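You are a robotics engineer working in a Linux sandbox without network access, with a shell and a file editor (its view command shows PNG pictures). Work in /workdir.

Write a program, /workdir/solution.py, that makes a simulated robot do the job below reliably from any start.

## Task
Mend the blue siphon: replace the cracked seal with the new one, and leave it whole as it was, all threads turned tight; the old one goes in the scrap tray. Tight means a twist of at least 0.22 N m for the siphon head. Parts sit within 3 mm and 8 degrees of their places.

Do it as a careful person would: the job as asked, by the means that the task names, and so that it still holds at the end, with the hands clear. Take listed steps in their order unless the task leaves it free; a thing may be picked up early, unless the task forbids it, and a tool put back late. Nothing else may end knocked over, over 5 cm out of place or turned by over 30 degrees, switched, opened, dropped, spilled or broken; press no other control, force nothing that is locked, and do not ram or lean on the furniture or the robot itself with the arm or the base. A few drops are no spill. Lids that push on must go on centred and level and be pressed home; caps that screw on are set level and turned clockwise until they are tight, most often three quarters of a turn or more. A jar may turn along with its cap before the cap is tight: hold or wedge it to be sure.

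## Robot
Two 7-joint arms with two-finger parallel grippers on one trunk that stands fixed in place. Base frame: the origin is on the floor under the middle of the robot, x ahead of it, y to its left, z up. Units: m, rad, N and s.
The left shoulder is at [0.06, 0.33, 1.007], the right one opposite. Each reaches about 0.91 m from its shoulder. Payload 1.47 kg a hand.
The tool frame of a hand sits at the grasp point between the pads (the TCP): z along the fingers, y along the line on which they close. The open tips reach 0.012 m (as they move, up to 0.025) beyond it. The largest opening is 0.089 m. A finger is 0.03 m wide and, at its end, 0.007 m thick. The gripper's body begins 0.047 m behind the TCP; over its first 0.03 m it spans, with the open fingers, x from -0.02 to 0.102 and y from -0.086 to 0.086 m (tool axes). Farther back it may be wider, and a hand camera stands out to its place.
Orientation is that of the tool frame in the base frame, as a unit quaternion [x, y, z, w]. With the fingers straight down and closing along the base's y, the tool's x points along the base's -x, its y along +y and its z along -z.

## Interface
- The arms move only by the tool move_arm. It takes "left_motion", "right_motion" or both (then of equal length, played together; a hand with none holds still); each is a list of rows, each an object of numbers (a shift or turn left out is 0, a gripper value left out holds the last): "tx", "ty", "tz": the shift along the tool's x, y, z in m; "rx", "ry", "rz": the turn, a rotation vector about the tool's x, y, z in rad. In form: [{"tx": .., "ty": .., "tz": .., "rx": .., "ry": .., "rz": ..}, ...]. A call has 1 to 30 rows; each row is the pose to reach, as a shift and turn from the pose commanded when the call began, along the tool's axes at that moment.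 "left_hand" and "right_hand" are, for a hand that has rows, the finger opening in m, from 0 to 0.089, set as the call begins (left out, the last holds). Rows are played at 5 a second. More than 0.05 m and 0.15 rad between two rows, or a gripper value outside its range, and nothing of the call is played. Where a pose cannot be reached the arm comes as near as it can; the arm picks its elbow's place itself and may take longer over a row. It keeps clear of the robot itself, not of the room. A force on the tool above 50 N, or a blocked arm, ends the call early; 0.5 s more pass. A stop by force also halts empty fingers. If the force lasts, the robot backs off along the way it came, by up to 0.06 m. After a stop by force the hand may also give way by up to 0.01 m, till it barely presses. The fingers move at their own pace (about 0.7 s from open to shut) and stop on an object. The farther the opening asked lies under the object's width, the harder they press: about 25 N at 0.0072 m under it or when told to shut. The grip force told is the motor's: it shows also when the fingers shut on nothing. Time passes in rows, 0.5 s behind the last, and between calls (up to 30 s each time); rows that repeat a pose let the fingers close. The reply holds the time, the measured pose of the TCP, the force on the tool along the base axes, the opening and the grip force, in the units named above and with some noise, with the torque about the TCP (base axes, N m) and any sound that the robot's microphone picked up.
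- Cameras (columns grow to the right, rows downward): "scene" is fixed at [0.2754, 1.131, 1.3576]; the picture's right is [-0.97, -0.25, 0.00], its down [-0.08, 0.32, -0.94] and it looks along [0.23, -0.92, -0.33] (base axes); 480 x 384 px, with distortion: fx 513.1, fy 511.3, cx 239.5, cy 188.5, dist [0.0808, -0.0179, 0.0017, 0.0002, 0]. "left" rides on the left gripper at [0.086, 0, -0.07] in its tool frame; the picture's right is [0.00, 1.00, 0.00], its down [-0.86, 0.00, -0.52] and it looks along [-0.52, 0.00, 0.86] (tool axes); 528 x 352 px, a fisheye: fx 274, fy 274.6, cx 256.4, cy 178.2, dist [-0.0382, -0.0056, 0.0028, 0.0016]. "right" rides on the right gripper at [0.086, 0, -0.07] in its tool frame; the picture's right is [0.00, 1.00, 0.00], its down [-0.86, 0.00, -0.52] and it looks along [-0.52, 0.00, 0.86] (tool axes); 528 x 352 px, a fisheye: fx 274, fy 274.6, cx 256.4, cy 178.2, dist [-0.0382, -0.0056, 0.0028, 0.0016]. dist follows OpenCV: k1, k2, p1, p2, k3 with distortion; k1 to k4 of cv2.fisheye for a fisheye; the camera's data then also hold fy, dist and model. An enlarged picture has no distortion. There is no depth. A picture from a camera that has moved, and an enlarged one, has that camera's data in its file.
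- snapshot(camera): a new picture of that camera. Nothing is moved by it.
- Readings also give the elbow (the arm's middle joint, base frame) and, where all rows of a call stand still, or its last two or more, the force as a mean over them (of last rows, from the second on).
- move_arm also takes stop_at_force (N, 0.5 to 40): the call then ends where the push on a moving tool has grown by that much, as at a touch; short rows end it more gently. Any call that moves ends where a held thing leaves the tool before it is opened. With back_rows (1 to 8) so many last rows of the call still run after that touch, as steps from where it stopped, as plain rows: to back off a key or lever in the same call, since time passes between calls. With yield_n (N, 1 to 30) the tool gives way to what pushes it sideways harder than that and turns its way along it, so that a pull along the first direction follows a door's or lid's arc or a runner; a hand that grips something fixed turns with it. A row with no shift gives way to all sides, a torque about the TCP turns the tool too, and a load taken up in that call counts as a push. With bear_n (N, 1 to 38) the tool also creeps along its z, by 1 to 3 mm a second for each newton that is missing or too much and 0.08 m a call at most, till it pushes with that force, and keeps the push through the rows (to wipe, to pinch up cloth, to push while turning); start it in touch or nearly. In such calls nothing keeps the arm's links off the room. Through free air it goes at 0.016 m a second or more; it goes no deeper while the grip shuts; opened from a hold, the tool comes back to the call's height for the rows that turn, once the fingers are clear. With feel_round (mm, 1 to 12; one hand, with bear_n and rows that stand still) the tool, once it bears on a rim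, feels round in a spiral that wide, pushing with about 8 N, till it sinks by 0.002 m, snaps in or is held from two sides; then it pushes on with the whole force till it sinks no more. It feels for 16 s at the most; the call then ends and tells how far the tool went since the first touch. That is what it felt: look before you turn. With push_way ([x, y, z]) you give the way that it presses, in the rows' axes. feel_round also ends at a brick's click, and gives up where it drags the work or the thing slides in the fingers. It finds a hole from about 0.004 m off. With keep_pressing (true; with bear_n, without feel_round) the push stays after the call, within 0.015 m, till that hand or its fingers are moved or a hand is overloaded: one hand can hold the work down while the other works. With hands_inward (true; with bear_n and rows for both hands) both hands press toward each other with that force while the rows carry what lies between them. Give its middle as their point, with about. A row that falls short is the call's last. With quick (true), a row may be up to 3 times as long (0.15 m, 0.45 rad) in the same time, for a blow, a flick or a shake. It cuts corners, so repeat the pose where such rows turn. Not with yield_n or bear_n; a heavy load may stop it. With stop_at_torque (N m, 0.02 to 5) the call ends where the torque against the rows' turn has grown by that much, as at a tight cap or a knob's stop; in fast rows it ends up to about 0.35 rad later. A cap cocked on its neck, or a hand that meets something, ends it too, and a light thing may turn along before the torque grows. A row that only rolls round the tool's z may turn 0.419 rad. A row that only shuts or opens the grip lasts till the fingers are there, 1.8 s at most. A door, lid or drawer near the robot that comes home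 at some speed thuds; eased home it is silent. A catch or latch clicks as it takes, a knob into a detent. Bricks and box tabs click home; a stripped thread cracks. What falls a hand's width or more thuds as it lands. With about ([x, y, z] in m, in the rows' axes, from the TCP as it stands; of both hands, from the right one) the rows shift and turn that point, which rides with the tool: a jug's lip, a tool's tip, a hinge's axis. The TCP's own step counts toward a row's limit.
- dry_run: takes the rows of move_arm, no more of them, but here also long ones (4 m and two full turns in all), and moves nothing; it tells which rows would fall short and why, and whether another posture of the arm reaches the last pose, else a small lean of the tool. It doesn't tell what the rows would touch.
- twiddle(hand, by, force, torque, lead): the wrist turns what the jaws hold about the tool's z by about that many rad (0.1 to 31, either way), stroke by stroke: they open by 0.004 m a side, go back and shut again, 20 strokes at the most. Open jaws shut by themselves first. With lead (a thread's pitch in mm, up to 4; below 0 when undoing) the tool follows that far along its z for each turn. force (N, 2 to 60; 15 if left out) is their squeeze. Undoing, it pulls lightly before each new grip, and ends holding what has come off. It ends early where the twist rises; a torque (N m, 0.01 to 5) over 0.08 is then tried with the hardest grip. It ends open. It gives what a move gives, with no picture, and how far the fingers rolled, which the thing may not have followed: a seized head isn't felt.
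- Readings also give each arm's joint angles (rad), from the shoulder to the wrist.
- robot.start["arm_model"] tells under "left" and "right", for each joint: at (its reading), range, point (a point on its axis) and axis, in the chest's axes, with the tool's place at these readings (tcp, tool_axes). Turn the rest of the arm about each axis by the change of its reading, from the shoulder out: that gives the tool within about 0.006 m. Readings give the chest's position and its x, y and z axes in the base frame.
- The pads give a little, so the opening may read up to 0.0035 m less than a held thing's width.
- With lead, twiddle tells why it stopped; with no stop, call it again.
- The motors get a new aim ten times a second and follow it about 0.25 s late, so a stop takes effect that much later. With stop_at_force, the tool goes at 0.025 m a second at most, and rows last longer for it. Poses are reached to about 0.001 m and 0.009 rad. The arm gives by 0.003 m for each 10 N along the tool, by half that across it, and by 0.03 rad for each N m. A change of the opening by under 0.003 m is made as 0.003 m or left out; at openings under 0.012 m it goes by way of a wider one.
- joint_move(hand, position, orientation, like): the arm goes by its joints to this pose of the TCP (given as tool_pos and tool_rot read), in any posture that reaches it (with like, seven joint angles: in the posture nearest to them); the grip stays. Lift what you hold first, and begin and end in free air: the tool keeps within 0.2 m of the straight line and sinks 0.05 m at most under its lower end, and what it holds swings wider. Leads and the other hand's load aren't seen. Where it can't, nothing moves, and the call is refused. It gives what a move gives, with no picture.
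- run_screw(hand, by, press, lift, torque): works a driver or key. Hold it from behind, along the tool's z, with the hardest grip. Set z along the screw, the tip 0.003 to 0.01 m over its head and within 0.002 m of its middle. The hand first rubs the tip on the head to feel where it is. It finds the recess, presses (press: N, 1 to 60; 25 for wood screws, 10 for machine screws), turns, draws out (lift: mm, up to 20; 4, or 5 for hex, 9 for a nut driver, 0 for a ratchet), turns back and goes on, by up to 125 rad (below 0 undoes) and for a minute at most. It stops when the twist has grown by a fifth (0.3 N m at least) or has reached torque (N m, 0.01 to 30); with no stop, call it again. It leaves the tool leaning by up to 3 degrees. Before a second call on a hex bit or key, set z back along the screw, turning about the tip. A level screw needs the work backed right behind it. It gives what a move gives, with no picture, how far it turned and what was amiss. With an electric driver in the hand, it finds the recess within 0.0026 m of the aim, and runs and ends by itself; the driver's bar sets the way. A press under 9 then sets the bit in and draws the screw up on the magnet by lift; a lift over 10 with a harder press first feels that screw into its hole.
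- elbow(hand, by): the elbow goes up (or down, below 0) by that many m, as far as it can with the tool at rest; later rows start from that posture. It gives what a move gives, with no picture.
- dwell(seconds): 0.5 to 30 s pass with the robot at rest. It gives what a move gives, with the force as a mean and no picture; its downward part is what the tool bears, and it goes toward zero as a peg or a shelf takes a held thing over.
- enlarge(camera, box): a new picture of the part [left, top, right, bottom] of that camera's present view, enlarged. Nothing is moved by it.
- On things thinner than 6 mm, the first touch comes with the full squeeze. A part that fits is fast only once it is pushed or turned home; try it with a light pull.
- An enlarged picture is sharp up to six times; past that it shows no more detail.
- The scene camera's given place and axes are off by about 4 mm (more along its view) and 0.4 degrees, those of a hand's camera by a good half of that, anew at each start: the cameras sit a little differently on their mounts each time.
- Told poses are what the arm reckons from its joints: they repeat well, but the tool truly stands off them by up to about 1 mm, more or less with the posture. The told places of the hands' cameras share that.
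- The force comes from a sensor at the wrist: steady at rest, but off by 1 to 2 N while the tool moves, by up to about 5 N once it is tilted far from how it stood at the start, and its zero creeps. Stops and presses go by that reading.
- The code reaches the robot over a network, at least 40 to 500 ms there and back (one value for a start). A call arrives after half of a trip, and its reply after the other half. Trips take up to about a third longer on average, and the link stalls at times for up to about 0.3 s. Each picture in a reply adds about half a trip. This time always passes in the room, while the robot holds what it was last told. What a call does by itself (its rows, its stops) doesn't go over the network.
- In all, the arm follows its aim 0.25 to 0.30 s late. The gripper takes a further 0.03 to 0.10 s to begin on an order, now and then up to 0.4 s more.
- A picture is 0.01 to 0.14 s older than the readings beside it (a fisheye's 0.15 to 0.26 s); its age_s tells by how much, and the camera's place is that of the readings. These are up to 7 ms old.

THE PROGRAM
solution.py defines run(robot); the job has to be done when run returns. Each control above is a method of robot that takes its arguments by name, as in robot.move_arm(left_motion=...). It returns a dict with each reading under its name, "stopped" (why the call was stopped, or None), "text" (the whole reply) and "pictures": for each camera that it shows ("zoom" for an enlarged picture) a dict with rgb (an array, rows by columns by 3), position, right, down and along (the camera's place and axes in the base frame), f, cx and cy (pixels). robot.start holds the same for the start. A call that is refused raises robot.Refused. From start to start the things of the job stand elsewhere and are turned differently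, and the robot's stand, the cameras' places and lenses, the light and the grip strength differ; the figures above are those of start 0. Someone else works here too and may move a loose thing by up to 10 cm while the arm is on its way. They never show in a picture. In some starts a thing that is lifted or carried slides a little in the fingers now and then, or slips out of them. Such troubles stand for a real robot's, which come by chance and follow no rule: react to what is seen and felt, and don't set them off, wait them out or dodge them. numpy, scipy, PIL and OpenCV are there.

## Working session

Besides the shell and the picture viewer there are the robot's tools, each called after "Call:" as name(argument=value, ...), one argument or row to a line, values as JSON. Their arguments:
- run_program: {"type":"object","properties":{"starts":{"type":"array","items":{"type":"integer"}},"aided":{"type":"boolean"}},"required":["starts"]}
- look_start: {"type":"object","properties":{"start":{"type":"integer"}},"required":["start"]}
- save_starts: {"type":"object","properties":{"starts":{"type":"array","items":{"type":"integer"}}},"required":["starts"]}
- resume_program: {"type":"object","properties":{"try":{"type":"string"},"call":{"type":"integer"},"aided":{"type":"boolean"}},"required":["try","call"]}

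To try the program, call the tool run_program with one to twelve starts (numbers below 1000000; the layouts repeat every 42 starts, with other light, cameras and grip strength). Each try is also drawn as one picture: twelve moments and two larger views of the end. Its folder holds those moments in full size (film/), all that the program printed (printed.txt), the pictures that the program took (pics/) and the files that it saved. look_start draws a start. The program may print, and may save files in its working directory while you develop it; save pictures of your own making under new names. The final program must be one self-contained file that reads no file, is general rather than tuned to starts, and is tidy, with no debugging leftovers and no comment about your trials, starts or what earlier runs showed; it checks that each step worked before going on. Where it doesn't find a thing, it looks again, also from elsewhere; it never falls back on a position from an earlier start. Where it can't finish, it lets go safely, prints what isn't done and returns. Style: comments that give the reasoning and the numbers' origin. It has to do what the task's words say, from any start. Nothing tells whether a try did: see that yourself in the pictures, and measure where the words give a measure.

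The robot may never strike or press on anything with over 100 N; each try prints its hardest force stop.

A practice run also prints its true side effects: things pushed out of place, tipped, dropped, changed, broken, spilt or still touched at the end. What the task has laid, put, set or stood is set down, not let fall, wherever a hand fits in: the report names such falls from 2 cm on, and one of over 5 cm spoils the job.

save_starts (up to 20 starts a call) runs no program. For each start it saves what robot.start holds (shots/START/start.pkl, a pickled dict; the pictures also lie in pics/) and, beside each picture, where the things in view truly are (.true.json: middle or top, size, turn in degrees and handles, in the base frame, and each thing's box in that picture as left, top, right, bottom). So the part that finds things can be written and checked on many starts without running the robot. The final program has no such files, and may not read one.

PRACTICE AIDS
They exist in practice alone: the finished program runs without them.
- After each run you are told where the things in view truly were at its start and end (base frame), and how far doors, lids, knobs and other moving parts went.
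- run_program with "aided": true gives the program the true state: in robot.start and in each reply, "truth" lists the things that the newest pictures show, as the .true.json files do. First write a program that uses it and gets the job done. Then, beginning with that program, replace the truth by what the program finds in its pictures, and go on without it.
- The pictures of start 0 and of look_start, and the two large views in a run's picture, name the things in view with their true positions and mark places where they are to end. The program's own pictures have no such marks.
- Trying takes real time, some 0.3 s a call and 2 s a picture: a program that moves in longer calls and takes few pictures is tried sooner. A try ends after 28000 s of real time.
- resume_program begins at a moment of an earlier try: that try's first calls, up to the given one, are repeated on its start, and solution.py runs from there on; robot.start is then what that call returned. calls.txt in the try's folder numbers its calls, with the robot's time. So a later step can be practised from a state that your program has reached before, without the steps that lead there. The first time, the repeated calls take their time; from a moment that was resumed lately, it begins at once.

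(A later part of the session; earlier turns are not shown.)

```bash
cd /workdir; cat src/p3_fine.py src/p4_arm.py
```

```text
# ---------------------------------------------------------------------------------------------------------
# Measuring things from close by: a model's outline is laid onto the edges in the picture.
# ---------------------------------------------------------------------------------------------------------
# A tone is the least of some weighted sums of log red, log green, log blue and 1. Logarithms make it the same
# in sun and shade; the weights make the step from the surroundings to the thing about 1 or more.
TONES = {"red": [(2, -2, 0, 0)], "yellow": [(0, 2, -2, 0), (-3, 3, 0, 2.4)], "grey": [(3, 0, -3, 0)],
         "dark": [(0, 0, -2, 0), (-2, 0, 0, 1)], "bright": [(2, 0, 0, 0)]}

# The ways a fit may move its model: each row is a shift and a turn, in the base frame.
SLIDE, RISE, SPIN = np.eye(6)[:2], np.eye(6)[2:3], np.eye(6)[5:]


class Patch:
    """The tones that a view shows around a point, laid on the level plane through that point."""

    def __init__(self, view, tones, centre, half, cell):
        self.eye, self.level, self.cell = view.position, centre[2], cell
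        grid = square(centre, half, cell).transpose(1, 0, 2)
        self.corner = grid[0, 0]
        blur = max(0.5 * cell * view.picture["f"] / np.linalg.norm(centre - self.eye), 0.8)
        # 4 % of full brightness is added so that the grain in dark places doesn't count.
        logs = cv2.GaussianBlur(np.log(view.rgb.astype(np.float32) / 255 + 0.04), (0, 0), blur)
        logs = np.where(view.sees(at(grid, self.level))[..., None], view.sample(at(grid, self.level), logs), np.nan)
        self.images = {tone: np.min([logs @ np.float32(form[:3]) + form[3] for form in TONES[tone]], axis=0)
                       for tone in tones}

    def flat(self, points):
        rays = points - self.eye
        return (self.eye[:2] + rays[..., :2] / rays[..., 2:] * (self.level - self.eye[2]) - self.corner) / self.cell

    def outline(self, pieces, lie, spacing):
        """Points on the pieces' common outline, their outward directions in the patch, and their weights.

        Lower edges weigh less: seen at a glancing angle, the wall above them mirrors what lies around it.
        """
        solids = [lie.place(piece) for piece in pieces]
        flats = [self.flat(solid).astype(np.float32) for solid in solids]
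        hulls = [cv2.convexHull(flat, returnPoints=False)[:, 0] for flat in flats]
        found = []
        for solid, flat, hull in zip(solids, flats, hulls):
            ring = np.r_[hull, hull[0]]
            sides = np.diff(flat[ring], axis=0)
            marks = np.r_[0, np.cumsum(np.linalg.norm(sides, axis=1))]
            along = np.arange(spacing / 2 / self.cell, marks[-1], spacing / self.cell)
            side = sides[np.searchsorted(marks, along) - 1]
            normals = side[:, ::-1] * [1, -1] / np.linalg.norm(side, axis=1, keepdims=True)
            points = np.stack([np.interp(along, marks, values) for values in solid[ring].T], axis=1)
            weights = np.where(points[:, 2] > solid[:, 2].mean() - 0.005, 1.0, 0.25)
            free = [all(cv2.pointPolygonTest(f[h], tuple(pixel), False) < 0 for f, h in zip(flats, hulls))
                    for pixel in self.flat(points) + normals * 0.0005 / self.cell]
            found.append((points[free], normals[free], weights[free]))
        return map(np.concatenate, zip(*found))


def extent(shape, lie):
    """The middle of a shape as it lies, and its radius about that."""
    points = lie.place(np.concatenate([piece for pieces in shape.values() for piece in pieces]))
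    centre = (points.min(axis=0) + points.max(axis=0)) / 2
    return centre, np.linalg.norm(points - centre, axis=1).max()


def match(view, shape, lies, reach, count=1):
    """Shift each lie over level ground, by up to reach, to where most of its outline is on edges.

    Returns pairs of that share and the lie, the best first; for each lie, count such places.
    """
    cell, band = 0.001, 2           # the tone is compared 2 mm inside and outside the outline
    centre, size = extent(shape, lies[0])
    patch = Patch(view, shape, centre, reach + 3 * size + 0.04, cell)
    n = round(reach / cell)
    shifts = square((0, 0), n * cell, cell).transpose(1, 0, 2)
    results = []
    for lie in lies:
        score, total = np.zeros(shifts.shape[:2], np.float32), 0.0
        for tone, pieces in shape.items():
            points, normals, weights = patch.outline(pieces, lie, 0.002)
            pairs = patch.flat(points)[:, None] + np.array([[-band], [band]]) * normals[:, None]
            for pair, weight in zip(np.rint(pairs).astype(int), weights):
                inner, outer = (patch.images[tone][v - n:v + n + 1, u - n:u + n + 1] for u, v in pair)
                score += weight * np.fmin(np.fmax(inner - outer, 0), 1)
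            total += weights.sum()
        score = cv2.GaussianBlur(score / total, (0, 0), 1.0)
        # What lies above the patch's plane is nearer to the camera, so it moves by less.
        scale = (patch.eye[2] - points[:, 2].mean()) / (patch.eye[2] - patch.level)
        for _ in range(count):
            shift, best = peak(score, shifts)
            results.append((best, lie.shifted(at(shift * scale, 0.0))))
            score[np.linalg.norm(shifts - shift, axis=-1) < 2 * size] = 0
    return sorted(results, key=lambda result: -result[0])


def settle(view, shape, lie, *freedoms):
    """Draw the outline onto the nearest edges.

    Returns the share of the outline that ends within 0.4 mm of an edge, and the lie.
    """
    cell, freedoms = 0.0002, np.concatenate(freedoms)
    centre, size = extent(shape, lie)
    patch = Patch(view, shape, centre, 1.3 * size + 0.012, cell)
    for reach in (0.003, 0.002, 0.001, 0.001):
        pivot = extent(shape, lie)[0]
        offsets = np.arange(-round(reach / cell) - 1, round(reach / cell) + 2)
        found = []
        for tone, pieces in shape.items():
            points, normals, weights = patch.outline(pieces, lie, 0.0006)
            pixels = patch.flat(points)
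            probes = (pixels[:, None] + offsets[:, None] * normals[:, None]).astype(np.float32)
            profile = cv2.remap(patch.images[tone], probes[..., 0], probes[..., 1], cv2.INTER_LINEAR,
                                borderMode=cv2.BORDER_REPLICATE)
            fall = np.fmax(profile[:, :-2] - profile[:, 2:], 0)
            fall *= np.abs(np.arange(fall.shape[1]) - fall.argmax(axis=1)[:, None]) <= 2
            steps = fall.sum(axis=1) / 2
            misses = cell * (fall @ offsets[1:-1]) / (2 * steps + 1e-9)
            speeds = freedoms[:, None, :3] + np.cross(freedoms[:, None, 3:], points - pivot)
            slopes = ((patch.flat(points + 1e-5 * speeds) - pixels) * normals).sum(axis=-1).T * cell / 1e-5
            found.append((slopes, misses, np.minimum(steps, 1), weights))
        slopes, misses, steps, weights = map(np.concatenate, zip(*found))
        amounts = np.zeros(len(freedoms))
        for spread in np.geomspace(reach, 0.0002, 8):        # edges of other things count less and less
            trust = np.sqrt(weights * steps / (1 + ((misses - slopes @ amounts) / spread)**2))
            amounts = np.linalg.lstsq(slopes * trust[:, None], misses * trust, rcond=1e-4)[0]
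        shift, turn = np.split(amounts @ freedoms, 2)
        if np.linalg.norm(shift) > 0.015 or np.linalg.norm(turn) > 0.6:      # there is no such thing here
            return 0.0, lie
        turn = Rotation.from_rotvec(turn).as_matrix()
        lie = Lie(pivot + turn @ (lie.foot - pivot) + shift, turn @ lie.axes)
    return np.average((np.abs(misses - slopes @ amounts) < 0.0004) & (steps > 0.25), weights=weights), lie


def recognise(view, thing, guess, reach):
    """How the thing lies, if it is within reach of the guess, else None. Its height comes from its size."""
    xy, floor, face = middle(thing, guess), floor_of(thing, guess), thing.face or thing.shape
    freedoms = [SLIDE] + [RISE] * bool(thing.leans) + [SPIN] * (len(thing.yaws) > 1)
    score, lie = match(view, face, [resting(thing, xy, floor, yaw * DEG) for yaw in thing.yaws], reach)[0]
    share, lie = settle(view, face, lie, *freedoms)
    fits = [(share if score > 0.4 and abs(lie.foot[2] - floor) < 0.015 else 0.0, lie)]
    # Nine tenths of a round part's outline lie on edges, but only seven tenths of the head's, which is partly
    # grey on grey. With a quarter less, the thing may have tipped.
    if thing.leans and fits[0][0] < (0.55 if thing is HEAD else 0.68):
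        for lean in thing.leans:
            lies = [resting(thing, xy, floor, yaw * DEG, lean * DEG) for yaw in range(0, 360, 15)]
            for score, lie in match(view, thing.shape, lies, reach)[:4]:
                # A round part looks the same however it is turned about its own axis.
                turns = np.c_[np.zeros((3, 3)), lie.axes.T][:3 if thing is HEAD else 2]
                share, tipped = settle(view, thing.shape, lie, SLIDE, turns)
                if score > 0.4 and not tipped.upright:
                    fits.append((share - 0.1, tipped))          # it has more ways to fit by chance
    share, lie = max(fits, key=lambda fit: fit[0])
    if share < (0.35 if thing in (HEAD, TRAY) else 0.5):
        return None
    if thing is not HEAD and not lie.upright:       # a round part: let its x axis lie the way it leans
        axis = lie.axes[:, 2]
        lie = resting(thing, middle(thing, lie), floor, bearing(axis), np.arccos(np.clip(axis[2], -1, 1)))
    return lie


def levelled(view, thing, lie, floor):
    """The lie, moved along the line of sight until it rests on a floor of this height."""
    ray = lie.place(thing.top * UP) - view.position
    return lie.shifted(ray * (floor - floor_of(thing, lie)) / ray[2])


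# ---------------------------------------------------------------------------------------------------------
# The arms
# ---------------------------------------------------------------------------------------------------------
# A pose of the TCP. At tilt 0 the fingers point down and the hand's camera looks along the bearing yaw;
# tilt leans the hand about the line on which the fingers close, so that a round part stays upright in them.
# At tilt -90 degrees the fingers are level and point along yaw, with the camera underneath.
# yaw is not wrapped, because the last joint has only one turn: it says which way round the wrist is wound.
Pose = namedtuple("Pose", "pos yaw tilt")

CAMERA = np.array([0.086, 0.0, -0.07])      # in the tool frame
ARM_SPAN = 0.648                            # shoulder to wrist at full stretch, by robot.start["arm_model"]
WRIST_BACK, WRIST_SIDE = 0.247, 0.076       # the wrist lies so far behind the TCP and beside the tool's axis
ROW_TURN = 0.14                             # the rows' limit is 0.15 rad


def tool_axes(yaw, tilt=0.0):
    c, s = np.cos(yaw), np.sin(yaw)
    return np.array([[-c, -s, 0], [-s, c, 0], [0, 0, -1.0]]) @ Rotation.from_rotvec([0, tilt, 0]).as_matrix()


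def raised(pose, by):
    return pose._replace(pos=pose.pos + by * UP)


def between(a, b, share):
    return Pose(*(x + (y - x) * share for x, y in zip(a, b)))


def tip_length(opening):
    """How far the finger tips reach beyond the TCP: they swing on links of 0.055, so 0.012 to 0.025."""
    return np.sqrt(0.055**2 - (opening / 2 - 0.009)**2) - 0.030


class Arm:
    """One arm, driven by poses in the base frame.

    Rows count from the pose last commanded, which no reply tells. So that pose is reckoned here (aim_pos,
    aim_axes), and drawn toward the measured one after each free move: the next move then makes up for
    what friction and rounding have left over.
    """

    def __init__(self, robot, side):
        self.robot, self.side = robot, side
        self.sign = 1 if side == "left" else -1
        self.shoulder = np.array([0.06, 0.33 * self.sign, 1.007])
        self.read(robot.start)
        self.aim_pos, self.aim_axes = self.pos, self.axes
        self.opening = self.width
        self.pose = Pose(self.pos, self.wound(self.pos, self.measured_yaw(0.0)), 0.0)
        self.load = None            # the part in the fingers
        self.grip = None            # and how it lies in the tool frame
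        self.camera_error = None    # tool frame; known once the camera has seen a thing from two sides

    def read(self, reply):
        self.pos = np.array(reply[self.side + "_tool_pos"], float)
        self.axes = Rotation.from_quat(reply[self.side + "_tool_rot"]).as_matrix()
        self.force = np.array(reply[self.side + "_contact_force"], float)
        self.width = reply[self.side + "_grip_width"]

    def measured_yaw(self, near):
        return near + wrap(yaw_of(self.axes) - near)

    def hold(self, part, lie):
        """Note a part as gripped. The pads have drawn it to the middle between them."""
        grip = Lie(self.axes.T @ (lie.foot - self.pos), self.axes.T @ lie.axes)
        self.load, self.grip = part, grip.shifted([0, -middle(part, grip)[1], 0])

    def carried(self):
        return Lie(self.pos + self.axes @ self.grip.foot, self.axes @ self.grip.axes)

    # What the arm can do ---------------------------------------------------------------------------------

    def yaw_range(self, pos, margin=20 * DEG):
        """The last joint stops where the camera comes round between the hand and the shoulder."""
        middle = bearing(pos - self.shoulder) + self.sign * np.pi
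        return middle - np.pi + margin, middle + np.pi - margin

    def wound(self, pos, yaw):
        """The same yaw, as the wrist has to be wound for it."""
        middle = np.mean(self.yaw_range(pos))
        return middle + wrap(yaw - middle)

    def slack(self, pose):
        """How much farther the arm could stretch."""
        along = tool_axes(pose.yaw, pose.tilt)[:, 2]
        way = pose.pos - WRIST_BACK * along - self.shoulder
        lengthwise = way @ along
        return ARM_SPAN - np.hypot(lengthwise, np.linalg.norm(way - lengthwise * along) - WRIST_SIDE)

    def within_reach(self, pose):
        """The pose, drawn in toward the shoulder as far as the arm needs."""
        inward = at(heading(bearing(self.shoulder - pose.pos)), 0.0)
        for _ in range(3):
            pose = pose._replace(pos=pose.pos + inward * max(0.0, 0.006 - self.slack(pose)))
        return pose

    # Moving ----------------------------------------------------------------------------------------------

    def play(self, poses, opening=None, **options):
        """One call of move_arm through these poses. Returns why it stopped early, or None."""
        rows = [np.r_[self.aim_axes.T @ (pose.pos - self.aim_pos),
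                      Rotation.from_matrix(self.aim_axes.T @ tool_axes(pose.yaw, pose.tilt)).as_rotvec()]
                for pose in poses]
        options[self.side + "_motion"] = [dict(zip(("tx", "ty", "tz", "rx", "ry", "rz"), map(float, row)))
                                          for row in rows]
        if opening is not None:
            options[self.side + "_hand"] = self.opening = float(opening)
        reply = self.robot.move_arm(**options)
        self.read(reply)
        first, last = self.pose, poses[-1]
        stopped = reply["stopped"]
        if stopped or np.linalg.norm(self.pos - last.pos) > 0.008:
            yaw = self.measured_yaw((first.yaw + last.yaw) / 2)
            tilt = np.arctan2(self.axes[2, 0], -self.axes[2, 2])
            self.pose, self.aim_pos, self.aim_axes = Pose(self.pos, yaw, tilt), self.pos, self.axes
            stopped = stopped or "the arm fell short"
        else:
            self.pose, self.aim_pos, self.aim_axes = last, last.pos, tool_axes(last.yaw, last.tilt)
        if self.load and ("left the tool" in (stopped or "") or self.width < self.load.squeeze + 0.002):
            raise Dropped
        return stopped

    def go(self, goal, step=0.035, turn_step=ROW_TURN, free=True, opening=None, **options):
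        """Go straight to a pose. free: nothing pushes on the tool, so its reading shows the aim's error."""
        start = self.pose
        turn = np.hypot(goal.yaw - start.yaw, goal.tilt - start.tilt)
        count = int(np.ceil(max(np.linalg.norm(goal.pos - start.pos) / step, turn / turn_step, 1e-9)))
        poses = [self.within_reach(between(start, goal, i / count)) for i in range(1, count)] + [goal]
        # 20 rows turn by less than half a turn, beyond which a rotation vector is ambiguous.
        size = int(np.ceil(count / np.ceil(count / (20 if turn > 2.8 else 30))))
        for first in range(0, count, size):
            stopped = self.play(poses[first:first + size], opening if first == 0 else None, **options)
            if stopped:
                return stopped
        if free:
            self.aim_pos = self.aim_pos + 0.6 * (self.pos - self.aim_pos)
            error = Rotation.from_matrix(self.axes @ self.aim_axes.T).as_rotvec()
            self.aim_axes = Rotation.from_rotvec(0.4 * error).as_matrix() @ self.aim_axes
        return None

    def fingers(self, opening, rows=4):
        """Set the opening with the arm at rest; the fingers need up to 1.1 s, four rows and the pause after."""
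        still = [dict(tx=0.0)] * rows
        self.read(self.robot.move_arm(**{self.side + "_motion": still, self.side + "_hand": float(opening)}))
        self.opening = opening

    def feel_round(self, radius, push):
        """Let the tool feel for an opening under its load; it stays wherever that leaves it."""
        self.read(self.robot.move_arm(**{self.side + "_motion": [dict(tx=0.0)] * 3},
                                      feel_round=1000 * radius, bear_n=push))
        self.pose, self.aim_pos, self.aim_axes = self.pose._replace(pos=self.pos), self.pos, self.axes

    # Looking ---------------------------------------------------------------------------------------------

    def camera_shift(self):
        return np.zeros(3) if self.camera_error is None else self.axes @ self.camera_error

    def snapshot(self):
        return View(self.robot.snapshot(camera=self.side)["pictures"][self.side], self.camera_shift())

    def close_up(self, point, radius):
        """An enlarged picture of a ball about this point."""
        lens = dict(self.robot.start["pictures"][self.side])
        # The camera looks 31 degrees inward from the fingers' direction.
        mount = np.array([[0, -0.856, -0.517], [1, 0, 0], [0, -0.517, 0.856]])
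        lens["position"] = self.pos + self.axes @ CAMERA
        lens["right"], lens["down"], lens["along"] = (self.axes @ mount).T
        view = View(lens)
        if not view.sees(point):
            return self.snapshot()
        half = max(lens["f"] * radius / np.linalg.norm(point - view.position), 40)
        size = np.array(view.rgb.shape[1::-1])
        box = np.r_[np.maximum(view.project(point) - half, 0), np.minimum(view.project(point) + half, size)]
        reply = self.robot.enlarge(camera=self.side, box=[float(edge) for edge in box])
        return View(reply["pictures"]["zoom"], self.camera_shift())


# ---------------------------------------------------------------------------------------------------------
# Room for the hand
# ---------------------------------------------------------------------------------------------------------
Column = namedtuple("Column", "xy radius bottom top")

# Balls (x, y, z, radius in the tool frame) that cover the camera with its strut, the body and the wrist.
BODY_BALLS = [(*CAMERA, 0.026), (0.06, 0, -0.105, 0.02), (-0.045, 0, -0.13, 0.028), (0, 0, -0.2, 0.05),
              (0, 0, -0.25, 0.05)] + [(0, y, z, 0.042) for y in (-0.018, 0.018) for z in (-0.1, -0.15)]


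def hand_balls(opening, load=None, tips=True):
    """Balls that cover the hand and its load; without tips, only what lies behind the fingers."""
    balls = BODY_BALLS + [(0, side * (opening / 2 + 0.022), -0.06, 0.022) for side in (-1, 1)]
    if tips:
        for side in (-1, 1):
            balls.append((0, side * (opening / 2 + 0.012), -0.015, 0.017))
            balls += [(x, side * (opening / 2 + 0.005), tip_length(opening) - 0.008, 0.008) for x in (-0.008, 0.008)]
        if load is HEAD:
            balls += [(0, 0, 0.016, 0.031)] + [(x, 0, z, 0.018) for x in (-0.045, 0.045) for z in (-0.02, 0.005)]
        elif load:
            balls.append((0, 0, 0.0335 - load.radius, load.radius))
    return np.array(balls, float)


def clearance(poses, balls, columns, board):
    """For each pose, the least gap between the balls and the columns or the instruction board."""
    centres = np.array([pose.pos + balls[:, :3] @ tool_axes(pose.yaw, pose.tilt).T for pose in poses])
    # The board's foot runs across the table at x = board; it leans back by more than 25 degrees.
    gaps = (board - centres[..., 0]) * np.cos(25 * DEG) + (centres[..., 2] - TABLE) * np.sin(25 * DEG)
    for column in columns:
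        beside = np.linalg.norm(centres[..., :2] - column.xy, axis=-1) - column.radius
        over = np.maximum(centres[..., 2] - column.top, column.bottom - centres[..., 2])
        outside = np.hypot(np.maximum(beside, 0), np.maximum(over, 0))
        gaps = np.minimum(gaps, outside + np.minimum(np.maximum(beside, over), 0))
    return (gaps - balls[:, 3]).min(axis=1)
```

```bash
cd /workdir; sed -n 1,400p src/p5_job.py
```

```text
# ---------------------------------------------------------------------------------------------------------
# The work place: where things are, and how the hands get about among them
# ---------------------------------------------------------------------------------------------------------
HOVER = 0.04            # the hand stops this far above a grip or a set-down
BITE = 0.004            # the finger tips reach this far past a part's band: 0.002 short of what it sits in
# Where a thing lies in the tool frame when it is measured: 13 degrees off straight below the camera, which is
# as near as the picture's edge allows. A wrong height then shifts the result by under a quarter of itself.
SIGHT = np.array([0.055, 0.0, 0.065])


def grip_pose(part, lie, yaw, tilt):
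    """The pose that has the part's band between the finger tips, with their lower corner clear."""
    along, band = tool_axes(yaw, tilt)[:, 2], middle(part, lie)
    tips = band + BITE * along
    lowest = band[2] - BITE
    if not lie.upright and band[2] < TABLE + 0.1:
        lowest = floor_of(part, lie) + 0.001
    tips[2] = max(tips[2], lowest + 0.015 * abs(np.sin(tilt)))      # a finger is 0.03 wide
    return Pose(tips - tip_length(part.width) * along, yaw, tilt)


class Bench:
    def __init__(self, robot):
        self.robot = robot
        self.arms = [Arm(robot, "left"), Arm(robot, "right")]
        self.lies = {}              # by thing; a part in a hand has none
        self.stack = [NECK, OLD_SEAL, VALVE, HEAD]      # what is home in the flask, from the bottom up
        self.dish = None
        self.bare = None            # the cells of FIELD where nothing stands
        self.board = None

    @property
    def flask(self):
        return self.lies[NECK].foot[:2]

    def survey(self):
        """Find flask, tray and new seal roughly: in the first pictures, else in more from other places."""
        views = [View(picture) for picture in self.robot.start["pictures"].values()]
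        for x, y in ((None, None), (0.42, 0.3), (0.33, 0.36), (0.52, 0.22)):
            if x:
                views = [View(self.robot.snapshot(camera="scene")["pictures"]["scene"])]
                for arm in self.arms:
                    pos = np.array([x, y * arm.sign, 1.22])
                    arm.go(arm.within_reach(Pose(pos, arm.wound(pos, bearing([0.7 - x, -y * arm.sign])), 0.0)))
                    views.append(arm.snapshot())
            flask = spot_flask(views)
            if flask is None:
                continue
            self.bare = bare_table(views, flask)
            tray, self.dish = spot_tray(views, self.bare), spot_new_seal(views, self.bare)
            if tray is not None and self.dish is not None:
                self.board = spot_board(self.bare)
                self.lies = {thing: resting(thing, flask, thing.seat) for thing in self.stack}
                self.lies[TRAY] = resting(TRAY, tray, TABLE)
                self.lies[NEW_SEAL] = resting(NEW_SEAL, self.dish, LINER)
                return
        raise Unfinished("the siphon, the new seal or the scrap tray is nowhere to be seen")

    def support(self, point):
        """What a part at this point is on."""
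        if point[2] > TABLE + 0.1:
            return "flask"
        if apart(point, self.lies[TRAY].foot) < 0.05:
            return "tray"
        return "dish" if apart(point, self.dish) < 0.04 else "table"

    def columns(self, *skipped):
        """What the hands have to keep clear of."""
        things = [("table", Column(np.zeros(2), 2.0, 0.0, TABLE)),
                  ("tray", Column(self.lies[TRAY].foot[:2], TRAY.radius, TABLE, TABLE + TRAY.top)),
                  ("dish", Column(self.dish, 0.061, TABLE, TABLE + 0.012))]
        things += [("flask", Column(self.flask, radius, TABLE, TABLE + top))
                   for radius, top in ((0.044, 0.1), (0.033, 0.117), (0.022, 0.178))]
        for part in (HEAD, VALVE, OLD_SEAL, NEW_SEAL):
            if part in self.lies:
                lie = self.lies[part]
                heights = lie.place(part.corners())[:, 2]
                things.append((part, Column(middle(part, lie)[:2], part.radius, heights.min(), heights.max())))
                if part is HEAD:        # lever and spout stand out by 0.06, on opposite sides
                    things += [(part, Column(lie.place([x, 0, 0.04])[:2], 0.012, heights.min() + 0.02, heights.max()))
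                               for x in (-0.05, -0.033, 0.033, 0.05)]
        return [column for name, column in things if name not in skipped]

    # Getting about ---------------------------------------------------------------------------------------

    def travel(self, arm, goal):
        """Go to a pose: straight if the way is clear, else up, across and down, no higher than needed."""
        balls, columns, start = hand_balls(arm.opening, arm.load), self.columns(), arm.pose
        # A load goes up and down straight, clear of whatever stands round its place.
        for level in (max if arm.load else min)(start.pos[2], goal.pos[2]) + np.arange(0, 0.4, 0.01):
            corners = [arm.within_reach(raised(pose, level - pose.pos[2])) if level > pose.pos[2] + 0.004 else pose
                       for pose in (start, goal)]
            way = [arm.within_reach(between(*corners, share)) for share in np.linspace(0, 1, 30)]
            if clearance(way, balls, columns, self.board).min() > 0.015:
                break
        for leg in [corner for corner in corners if corner is not start and corner is not goal] + [goal]:
            stopped = arm.go(leg, step=0.025 if arm.load else 0.04)
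            if stopped:
                raise Unfinished(f"the {arm.side} arm was stopped on its way: {stopped}")

    @staticmethod
    def rest_pose(arm):
        """Out of the other hand's way, with the camera toward the work."""
        pos = np.array([0.31, 0.40 * arm.sign, 1.15])
        return Pose(pos, arm.wound(pos, -55 * DEG * arm.sign), 0.0)

    def parked(self, arm):
        return apart(arm.pose.pos, self.rest_pose(arm).pos) < 0.01

    def park(self, arm):
        if not self.parked(arm):
            self.travel(arm, self.rest_pose(arm))

    def other(self, arm):
        return self.arms[arm is self.arms[0]]

    def stances(self, arm, part, lie, tilt, yaws=None):
        """Pairs of cost and pose, the best first, with which this arm can hold the part as it lies."""
        band = middle(part, lie)
        if yaws is None:
            yaws = np.arange(*arm.yaw_range(band), 10 * DEG)
        if not len(yaws):
            return []
        poses = [grip_pose(part, lie, yaw, tilt) for yaw in yaws]
        touched = [part, self.support(band), "table"] + (self.stack if self.support(band) == "flask" else [])
        gap = np.minimum(clearance(poses, hand_balls(part.gape, tips=False), self.columns(part), self.board),
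                         clearance(poses, hand_balls(part.gape), self.columns(*touched), self.board))
        slack = np.array([min(arm.slack(pose), arm.slack(raised(pose, HOVER))) for pose in poses])
        # A centimetre less room or reach than is comfortable weighs as much as a whole turn of the wrist.
        cost = (100 * np.maximum(0.03 - gap, 0) + 100 * np.maximum(0.02 - slack, 0)
                + np.abs(np.array(yaws) - arm.pose.yaw) / (2 * np.pi))
        return [(cost[i], poses[i]) for i in np.argsort(cost) if gap[i] > 0.003 and slack[i] > 0.006]

    # Measuring -------------------------------------------------------------------------------------------

    def look_poses(self, arm, point, yaw, radius):
        """The poses that have the point on the line of SIGHT, from as near as there is room, yaw's first."""
        balls, columns = hand_balls(arm.opening, arm.load), self.columns()
        low, high = arm.yaw_range(point, 15 * DEG)
        yaws = sorted(np.arange(low + (yaw - low) % (10 * DEG), high, 10 * DEG), key=lambda y: abs(y - yaw))
        # At SIGHT itself, the picture's edge lies 0.045 from the point.
        for distance in max(1.0, radius / 0.045) * np.array([1.0, 1.4, 1.8, 2.2]):
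            sight = CAMERA + distance * (SIGHT - CAMERA)
            poses = [Pose(point - tool_axes(y) @ sight, y, 0.0) for y in yaws]
            gaps = clearance(poses, balls, columns, self.board)
            poses = [pose for pose, gap in zip(poses, gaps) if gap > 0.012 and arm.slack(pose) > 0.006]
            if len(poses) > 4:
                break
        return poses

    def look(self, arm, thing, guess, pose):
        """From this pose: the view, and the thing's lie in it or None."""
        self.travel(arm, pose)
        view = arm.close_up(guess.place(thing.top * UP), 0.075 if thing is HEAD else thing.radius + 0.025)
        return view, recognise(view, thing, guess, 0.035 if thing is HEAD else 0.025)

    def calibrate(self, arm, thing, guess, poses):
        """Find how far the camera is off its told place, from two sides of a thing of known height."""
        pair = max(((a, b) for a in poses for b in poses),
                   key=lambda pair: abs(wrap(pair[0].yaw - pair[1].yaw)) - 0.1 * abs(pair[1].yaw - poses[0].yaw)
                   - 0.05 * abs(pair[0].yaw - arm.pose.yaw))
        axes, feet = [], []
        for pose in pair:
            lie = self.look(arm, thing, guess, pose)[1]
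            if lie is None or not lie.upright:
                return
            axes.append(arm.axes)
            feet.append(lie.foot)
        # The error turns with the hand while the thing stays: feet[i] + axes[i] @ error is the same twice.
        error = np.linalg.solve(np.vstack([(axes[0] - axes[1])[:2], axes[0][2] + axes[1][2]]),
                                np.r_[(feet[1] - feet[0])[:2], 2 * guess.foot[2] - feet[0][2] - feet[1][2]])
        if np.linalg.norm(error) < 0.012:           # any more, and the thing was moved in between
            arm.camera_error = error

    def measure(self, arm, thing, guess, yaw):
        """The thing's lie, if it is near the guess, else None."""
        for _ in range(4):
            poses = self.look_poses(arm, guess.place(thing.top * UP), yaw, thing.radius)
            if not poses:
                return None
            view, lie = self.look(arm, thing, guess, poses[0])
            if lie is None:
                return None
            lie = levelled(view, thing, lie, floor_of(thing, guess))
            centred = apart(middle(thing, lie), middle(thing, guess)) < 0.008
            if arm.camera_error is None and lie.upright and len(poses) > 4:
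                self.calibrate(arm, thing, lie, self.look_poses(arm, lie.place(thing.top * UP), yaw, thing.radius))
            elif centred:
                break
            guess = lie
        return lie

    def scan(self, arm, thing, xy, floor, yaw):
        """The likeliest lies of the thing, up to three, that a wide look around xy shows."""
        point = at(xy, floor + thing.top)
        poses = self.look_poses(arm, point, yaw, 0.1)
        if not poses:
            return []
        self.travel(arm, poses[0])
        view = arm.close_up(point, 0.13 + thing.radius)
        lies = [resting(thing, xy, floor, yaw * DEG) for yaw in thing.yaws]
        lies += [resting(thing, xy, floor, yaw * DEG, np.pi / 2) for yaw in range(0, 360, 30) if 90 in thing.leans]
        found = []
        for score, lie in match(view, thing.shape, lies, 0.12, count=3):
            xy = middle(thing, lie)[:2]
            if score > 0.5 and all(apart(xy, other.foot) > 0.025 for other in found):
                if floor < TABLE + 0.1 and thing.leans:     # the table's paint round it tells what it lies on
                    ring = at(xy + (thing.radius + 0.009) * heading(np.arange(0, 360, 10) * DEG).T, TABLE)
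                    floor = TABLE if view.share("table", ring[None]).mean() > 0.25 else LINER
                found.append(resting(thing, xy, floor))
        return found[:3]

    def guesses(self, arm, thing, yaw):
        """Where to look for a thing: at its place, around that from two sides, then in a ring of fields."""
        last = self.lies[thing]
        yield last
        xy, floor = middle(thing, last)[:2], floor_of(thing, last)
        fields = [(xy, floor, 0.0), (xy, floor, np.pi)]
        if thing is not NECK:
            fields += [(xy, TABLE, 0.0), (xy, TABLE, np.pi)] * bool(floor > TABLE + 0.1)
            fields += [(xy + 0.17 * heading(angle), TABLE, 0.0) for angle in np.arange(0, 360, 60) * DEG]
        for centre, floor, turn in fields:
            yield from self.scan(arm, thing, centre, floor, arm.wound(at(centre, 0), yaw + turn))

    def find(self, arm, thing, yaw=None):
        """Bring the thing's lie up to date, also where it has been moved or has fallen."""
        yaw = arm.pose.yaw if yaw is None else yaw
        for guess in self.guesses(arm, thing, yaw):
            lie = self.measure(arm, thing, guess, yaw)
            if lie is not None:
                self.lies[thing] = lie
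                if thing is NEW_SEAL and abs(lie.foot[2] - LINER) < 0.001 and self.support(lie.foot) == "table":
                    self.dish = lie.foot[:2]        # the dish has been moved with the seal in it
                return lie
        raise Unfinished(f"the {thing.name} is nowhere to be seen")

    def shift_flask(self, by):
        for thing in self.stack:
            self.lies[thing] = self.lies[thing].shifted(at(by, 0.0))

    def find_flask(self, arm, yaw=None):
        """Follow the flask by the uppermost thing that is home in it. Each keeps its own place in its play."""
        while True:
            thing = self.stack.pop()
            before = self.lies[thing]
            lie = self.find(arm, thing, yaw)
            if lie.upright and abs(lie.foot[2] - before.foot[2]) < 0.001:
                self.shift_flask(lie.foot - before.foot)
                self.stack.append(thing)
                return

    def free_spot(self, arm, part, tilt, yaws):
        """Where on the table this arm can set its load down with room all round."""
        room = cv2.distanceTransform(self.bare.astype(np.uint8), cv2.DIST_L2, 5) * CELL
        for column in self.columns("table"):
            room = np.minimum(room, np.linalg.norm(FIELD - column.xy, axis=-1) - column.radius)
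        # Room counts up to 0.1; among equals the shorter way from the flask wins.
        score = np.minimum(room, 0.1) - 0.1 * np.linalg.norm(FIELD - self.flask, axis=-1)
        score[room < part.gape / 2 + 0.015] = -1
        options = []
        while len(options) < 6 and score.max() > -1:
            xy, best = peak(score, FIELD)
            score[np.linalg.norm(FIELD - xy, axis=-1) < 0.02] = -1
            stances = self.stances(arm, part, resting(part, xy, TABLE), tilt, yaws(at(xy, TABLE)))
            options += [(cost - 100 * best, xy, pose.yaw) for cost, pose in stances[:1]]
        if not options:
            raise Unfinished(f"there is no free spot on the table for the {part.name}")
        return min(options, key=lambda option: option[0])[1:]


# ---------------------------------------------------------------------------------------------------------
# The job
# ---------------------------------------------------------------------------------------------------------
def righting_tilt(axis):
    """The hand's tilt at which a part stands upright whose axis in the tool frame is this."""
    return np.arctan2(axis[0], -axis[2])


def table_tilt(tilt):
    """The nearest tilt at which the camera (below -25 degrees) and the wrist (over 55) stay off the table."""
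    return np.clip(tilt, -25 * DEG, 55 * DEG)


class Job(Bench):
    def __init__(self, robot):
        super().__init__(robot)
        self.turner = self.holder = None
        self.holding = False        # the holder is at the flask
        self.first_yaw = None       # of the head, as it was found
        self.undone = 0.0           # how far the head is turned back from tight

    # Taking ----------------------------------------------------------------------------------------------

    @staticmethod
    def grip_yaws(arm, part, lie):
        """The yaws at which the fingers close across a lying part, or between lever and spout; None for any."""
        if lie.upright and part is not HEAD:
            return None
        low, high = arm.yaw_range(lie.foot, 12 * DEG)
        return np.arange(low + (yaw_of(lie.axes) - low) % np.pi, high, np.pi)

    def choose_hand(self, part, goal):
        """The arm and the pose to take the part with, such that it can also be set down at its goal."""
        lie = self.lies[part]
        target = {"flask": resting(part, self.flask, part.seat), "tray": resting(part, self.lies[TRAY].foot, LINER)}
        tilts = (0, 4, -4, 8, -8, 12, -12, 16, -16, 24, 32) if lie.upright else (0, 12, -12, 20, -20, 25, -25)
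        options = []
        for arm in self.arms:
            for tilt in np.array(tilts) * DEG:
                ends = self.stances(arm, part, target[goal], tilt)[:1] if goal in target else [(0.0, None)]
                for cost, pose in self.stances(arm, part, lie, tilt, self.grip_yaws(arm, part, lie))[:2] * len(ends):
                    cost += ends[0][0] + abs(tilt) / (4 * DEG) + 1.5 * self.parked(arm)
                    if goal == "table":     # any lean that the hand can't take out may topple the part again
                        wanted = righting_tilt(tool_axes(pose.yaw, tilt).T @ lie.axes[:, 2])
                        cost += abs(wanted - table_tilt(wanted)) / DEG
                    options.append((cost, arm, pose))
        if options:
            return min(options, key=lambda option: option[0])[1:]
        if goal == "table":
            raise Unfinished(f"neither hand has the reach and the room to move the {part.name}")
        return self.choose_hand(part, "table")      # it will be set aside, where there is more room

    @staticmethod
    def close_on(arm, part, pose):
        """From above, go down round the part and grip it. Where that fails, go back up."""
        hover = arm.pose
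        # A stop at force takes effect 0.25 s late, so the rows are short.
        if not (arm.go(raised(pose, HOVER / 2), step=0.005, stop_at_force=6)
                or arm.go(pose, step=0.005, stop_at_force=6)):
            arm.fingers(part.squeeze)
            if abs(arm.width - part.width) < 0.005:
                return True
            arm.fingers(part.gape)
        arm.go(hover, step=0.01)
        return False

    def take(self, arm, part, pose):
        """Measure the part and lift it, with about this pose. False if it isn't as it was thought to be."""
        self.park(self.other(arm))
        if arm.opening != part.gape:
            arm.fingers(part.gape)
        before = self.lies[part]
        if part in self.stack:
            self.find_flask(arm, pose.yaw)
        else:
            self.find(arm, part, pose.yaw)
        lie = self.lies[part]
        yaw = pose.yaw
        if part is HEAD or not lie.upright:
            yaw += wrap(yaw_of(lie.axes) - yaw_of(before.axes))
        if apart(lie.foot, before.foot) > 0.02 or lie.upright != before.upright or abs(yaw - pose.yaw) > 10 * DEG:
            return False
        pose = grip_pose(part, lie, yaw, pose.tilt)
        self.travel(arm, raised(pose, HOVER + (0.02 if part is HEAD else 0.0)))
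        # It may have been moved while the hand was on its way.
        score, seen = match(arm.close_up(middle(part, lie), part.radius + 0.03), part.shape, [lie], 0.015)[0]
        if score < 0.4 or apart(seen.foot, lie.foot) > 0.006 or not self.close_on(arm, part, pose):
            return False
        self.lift(arm, part)
        return True

    def lift(self, arm, part):
        """Draw the gripped part straight up, slowly for as long as it is inside another."""
        arm.hold(part, self.lies.pop(part))
        if part in self.stack:
            self.stack.remove(part)
        start = arm.pose
        arm.go(raised(start, 0.012), step=0.003, free=False)
        arm.go(raised(start, HOVER + 0.005), step=0.01)

    def recover(self):
        """After a slip: get the hands clear, and find out where and how the part has come to lie."""
        arm = next(arm for arm in self.arms if arm.load)
        part, xy = arm.load, middle(arm.load, arm.carried())[:2]
        arm.load = None
        arm.go(raised(arm.pose, 0.05), step=0.01)
        arm.fingers(part.gape)
        floor = {"table": TABLE}.get(self.support(at(xy, TABLE)), LINER)
        if apart(xy, self.flask) < 0.03:
            floor = part.seat + (LOOSE if part is HEAD else 0.0)
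        self.lies[part] = resting(part, xy, floor)
        self.let_flask_go()
        self.find(arm, part)

    # Setting down ----------------------------------------------------------------------------------------

    @staticmethod
    def set_pose(arm, xy, floor, yaw, tilt):
        """The pose that has the load's band over xy and its lowest corner on the floor."""
        axes = tool_axes(yaw, tilt)
        lie = Lie(axes @ arm.grip.foot, axes @ arm.grip.axes)
        return Pose(at(xy[:2] - middle(arm.load, lie)[:2], floor - floor_of(arm.load, lie)), yaw, tilt)

    def lower(self, arm, pose):
        """Lower the load until it touches. Returns how far above the pose it has stopped."""
        # The head's foot has to pass over the valve, which stands 0.036 above it.
        self.travel(arm, raised(pose, HOVER + (0.025 if arm.load is HEAD else 0.0)))
        if not (arm.go(raised(pose, 0.025), step=0.005, stop_at_force=4)
                or arm.go(raised(pose, 0.011), step=0.003, stop_at_force=4)):
            arm.go(raised(pose, -0.011), step=0.001, free=False, stop_at_force=3)
```

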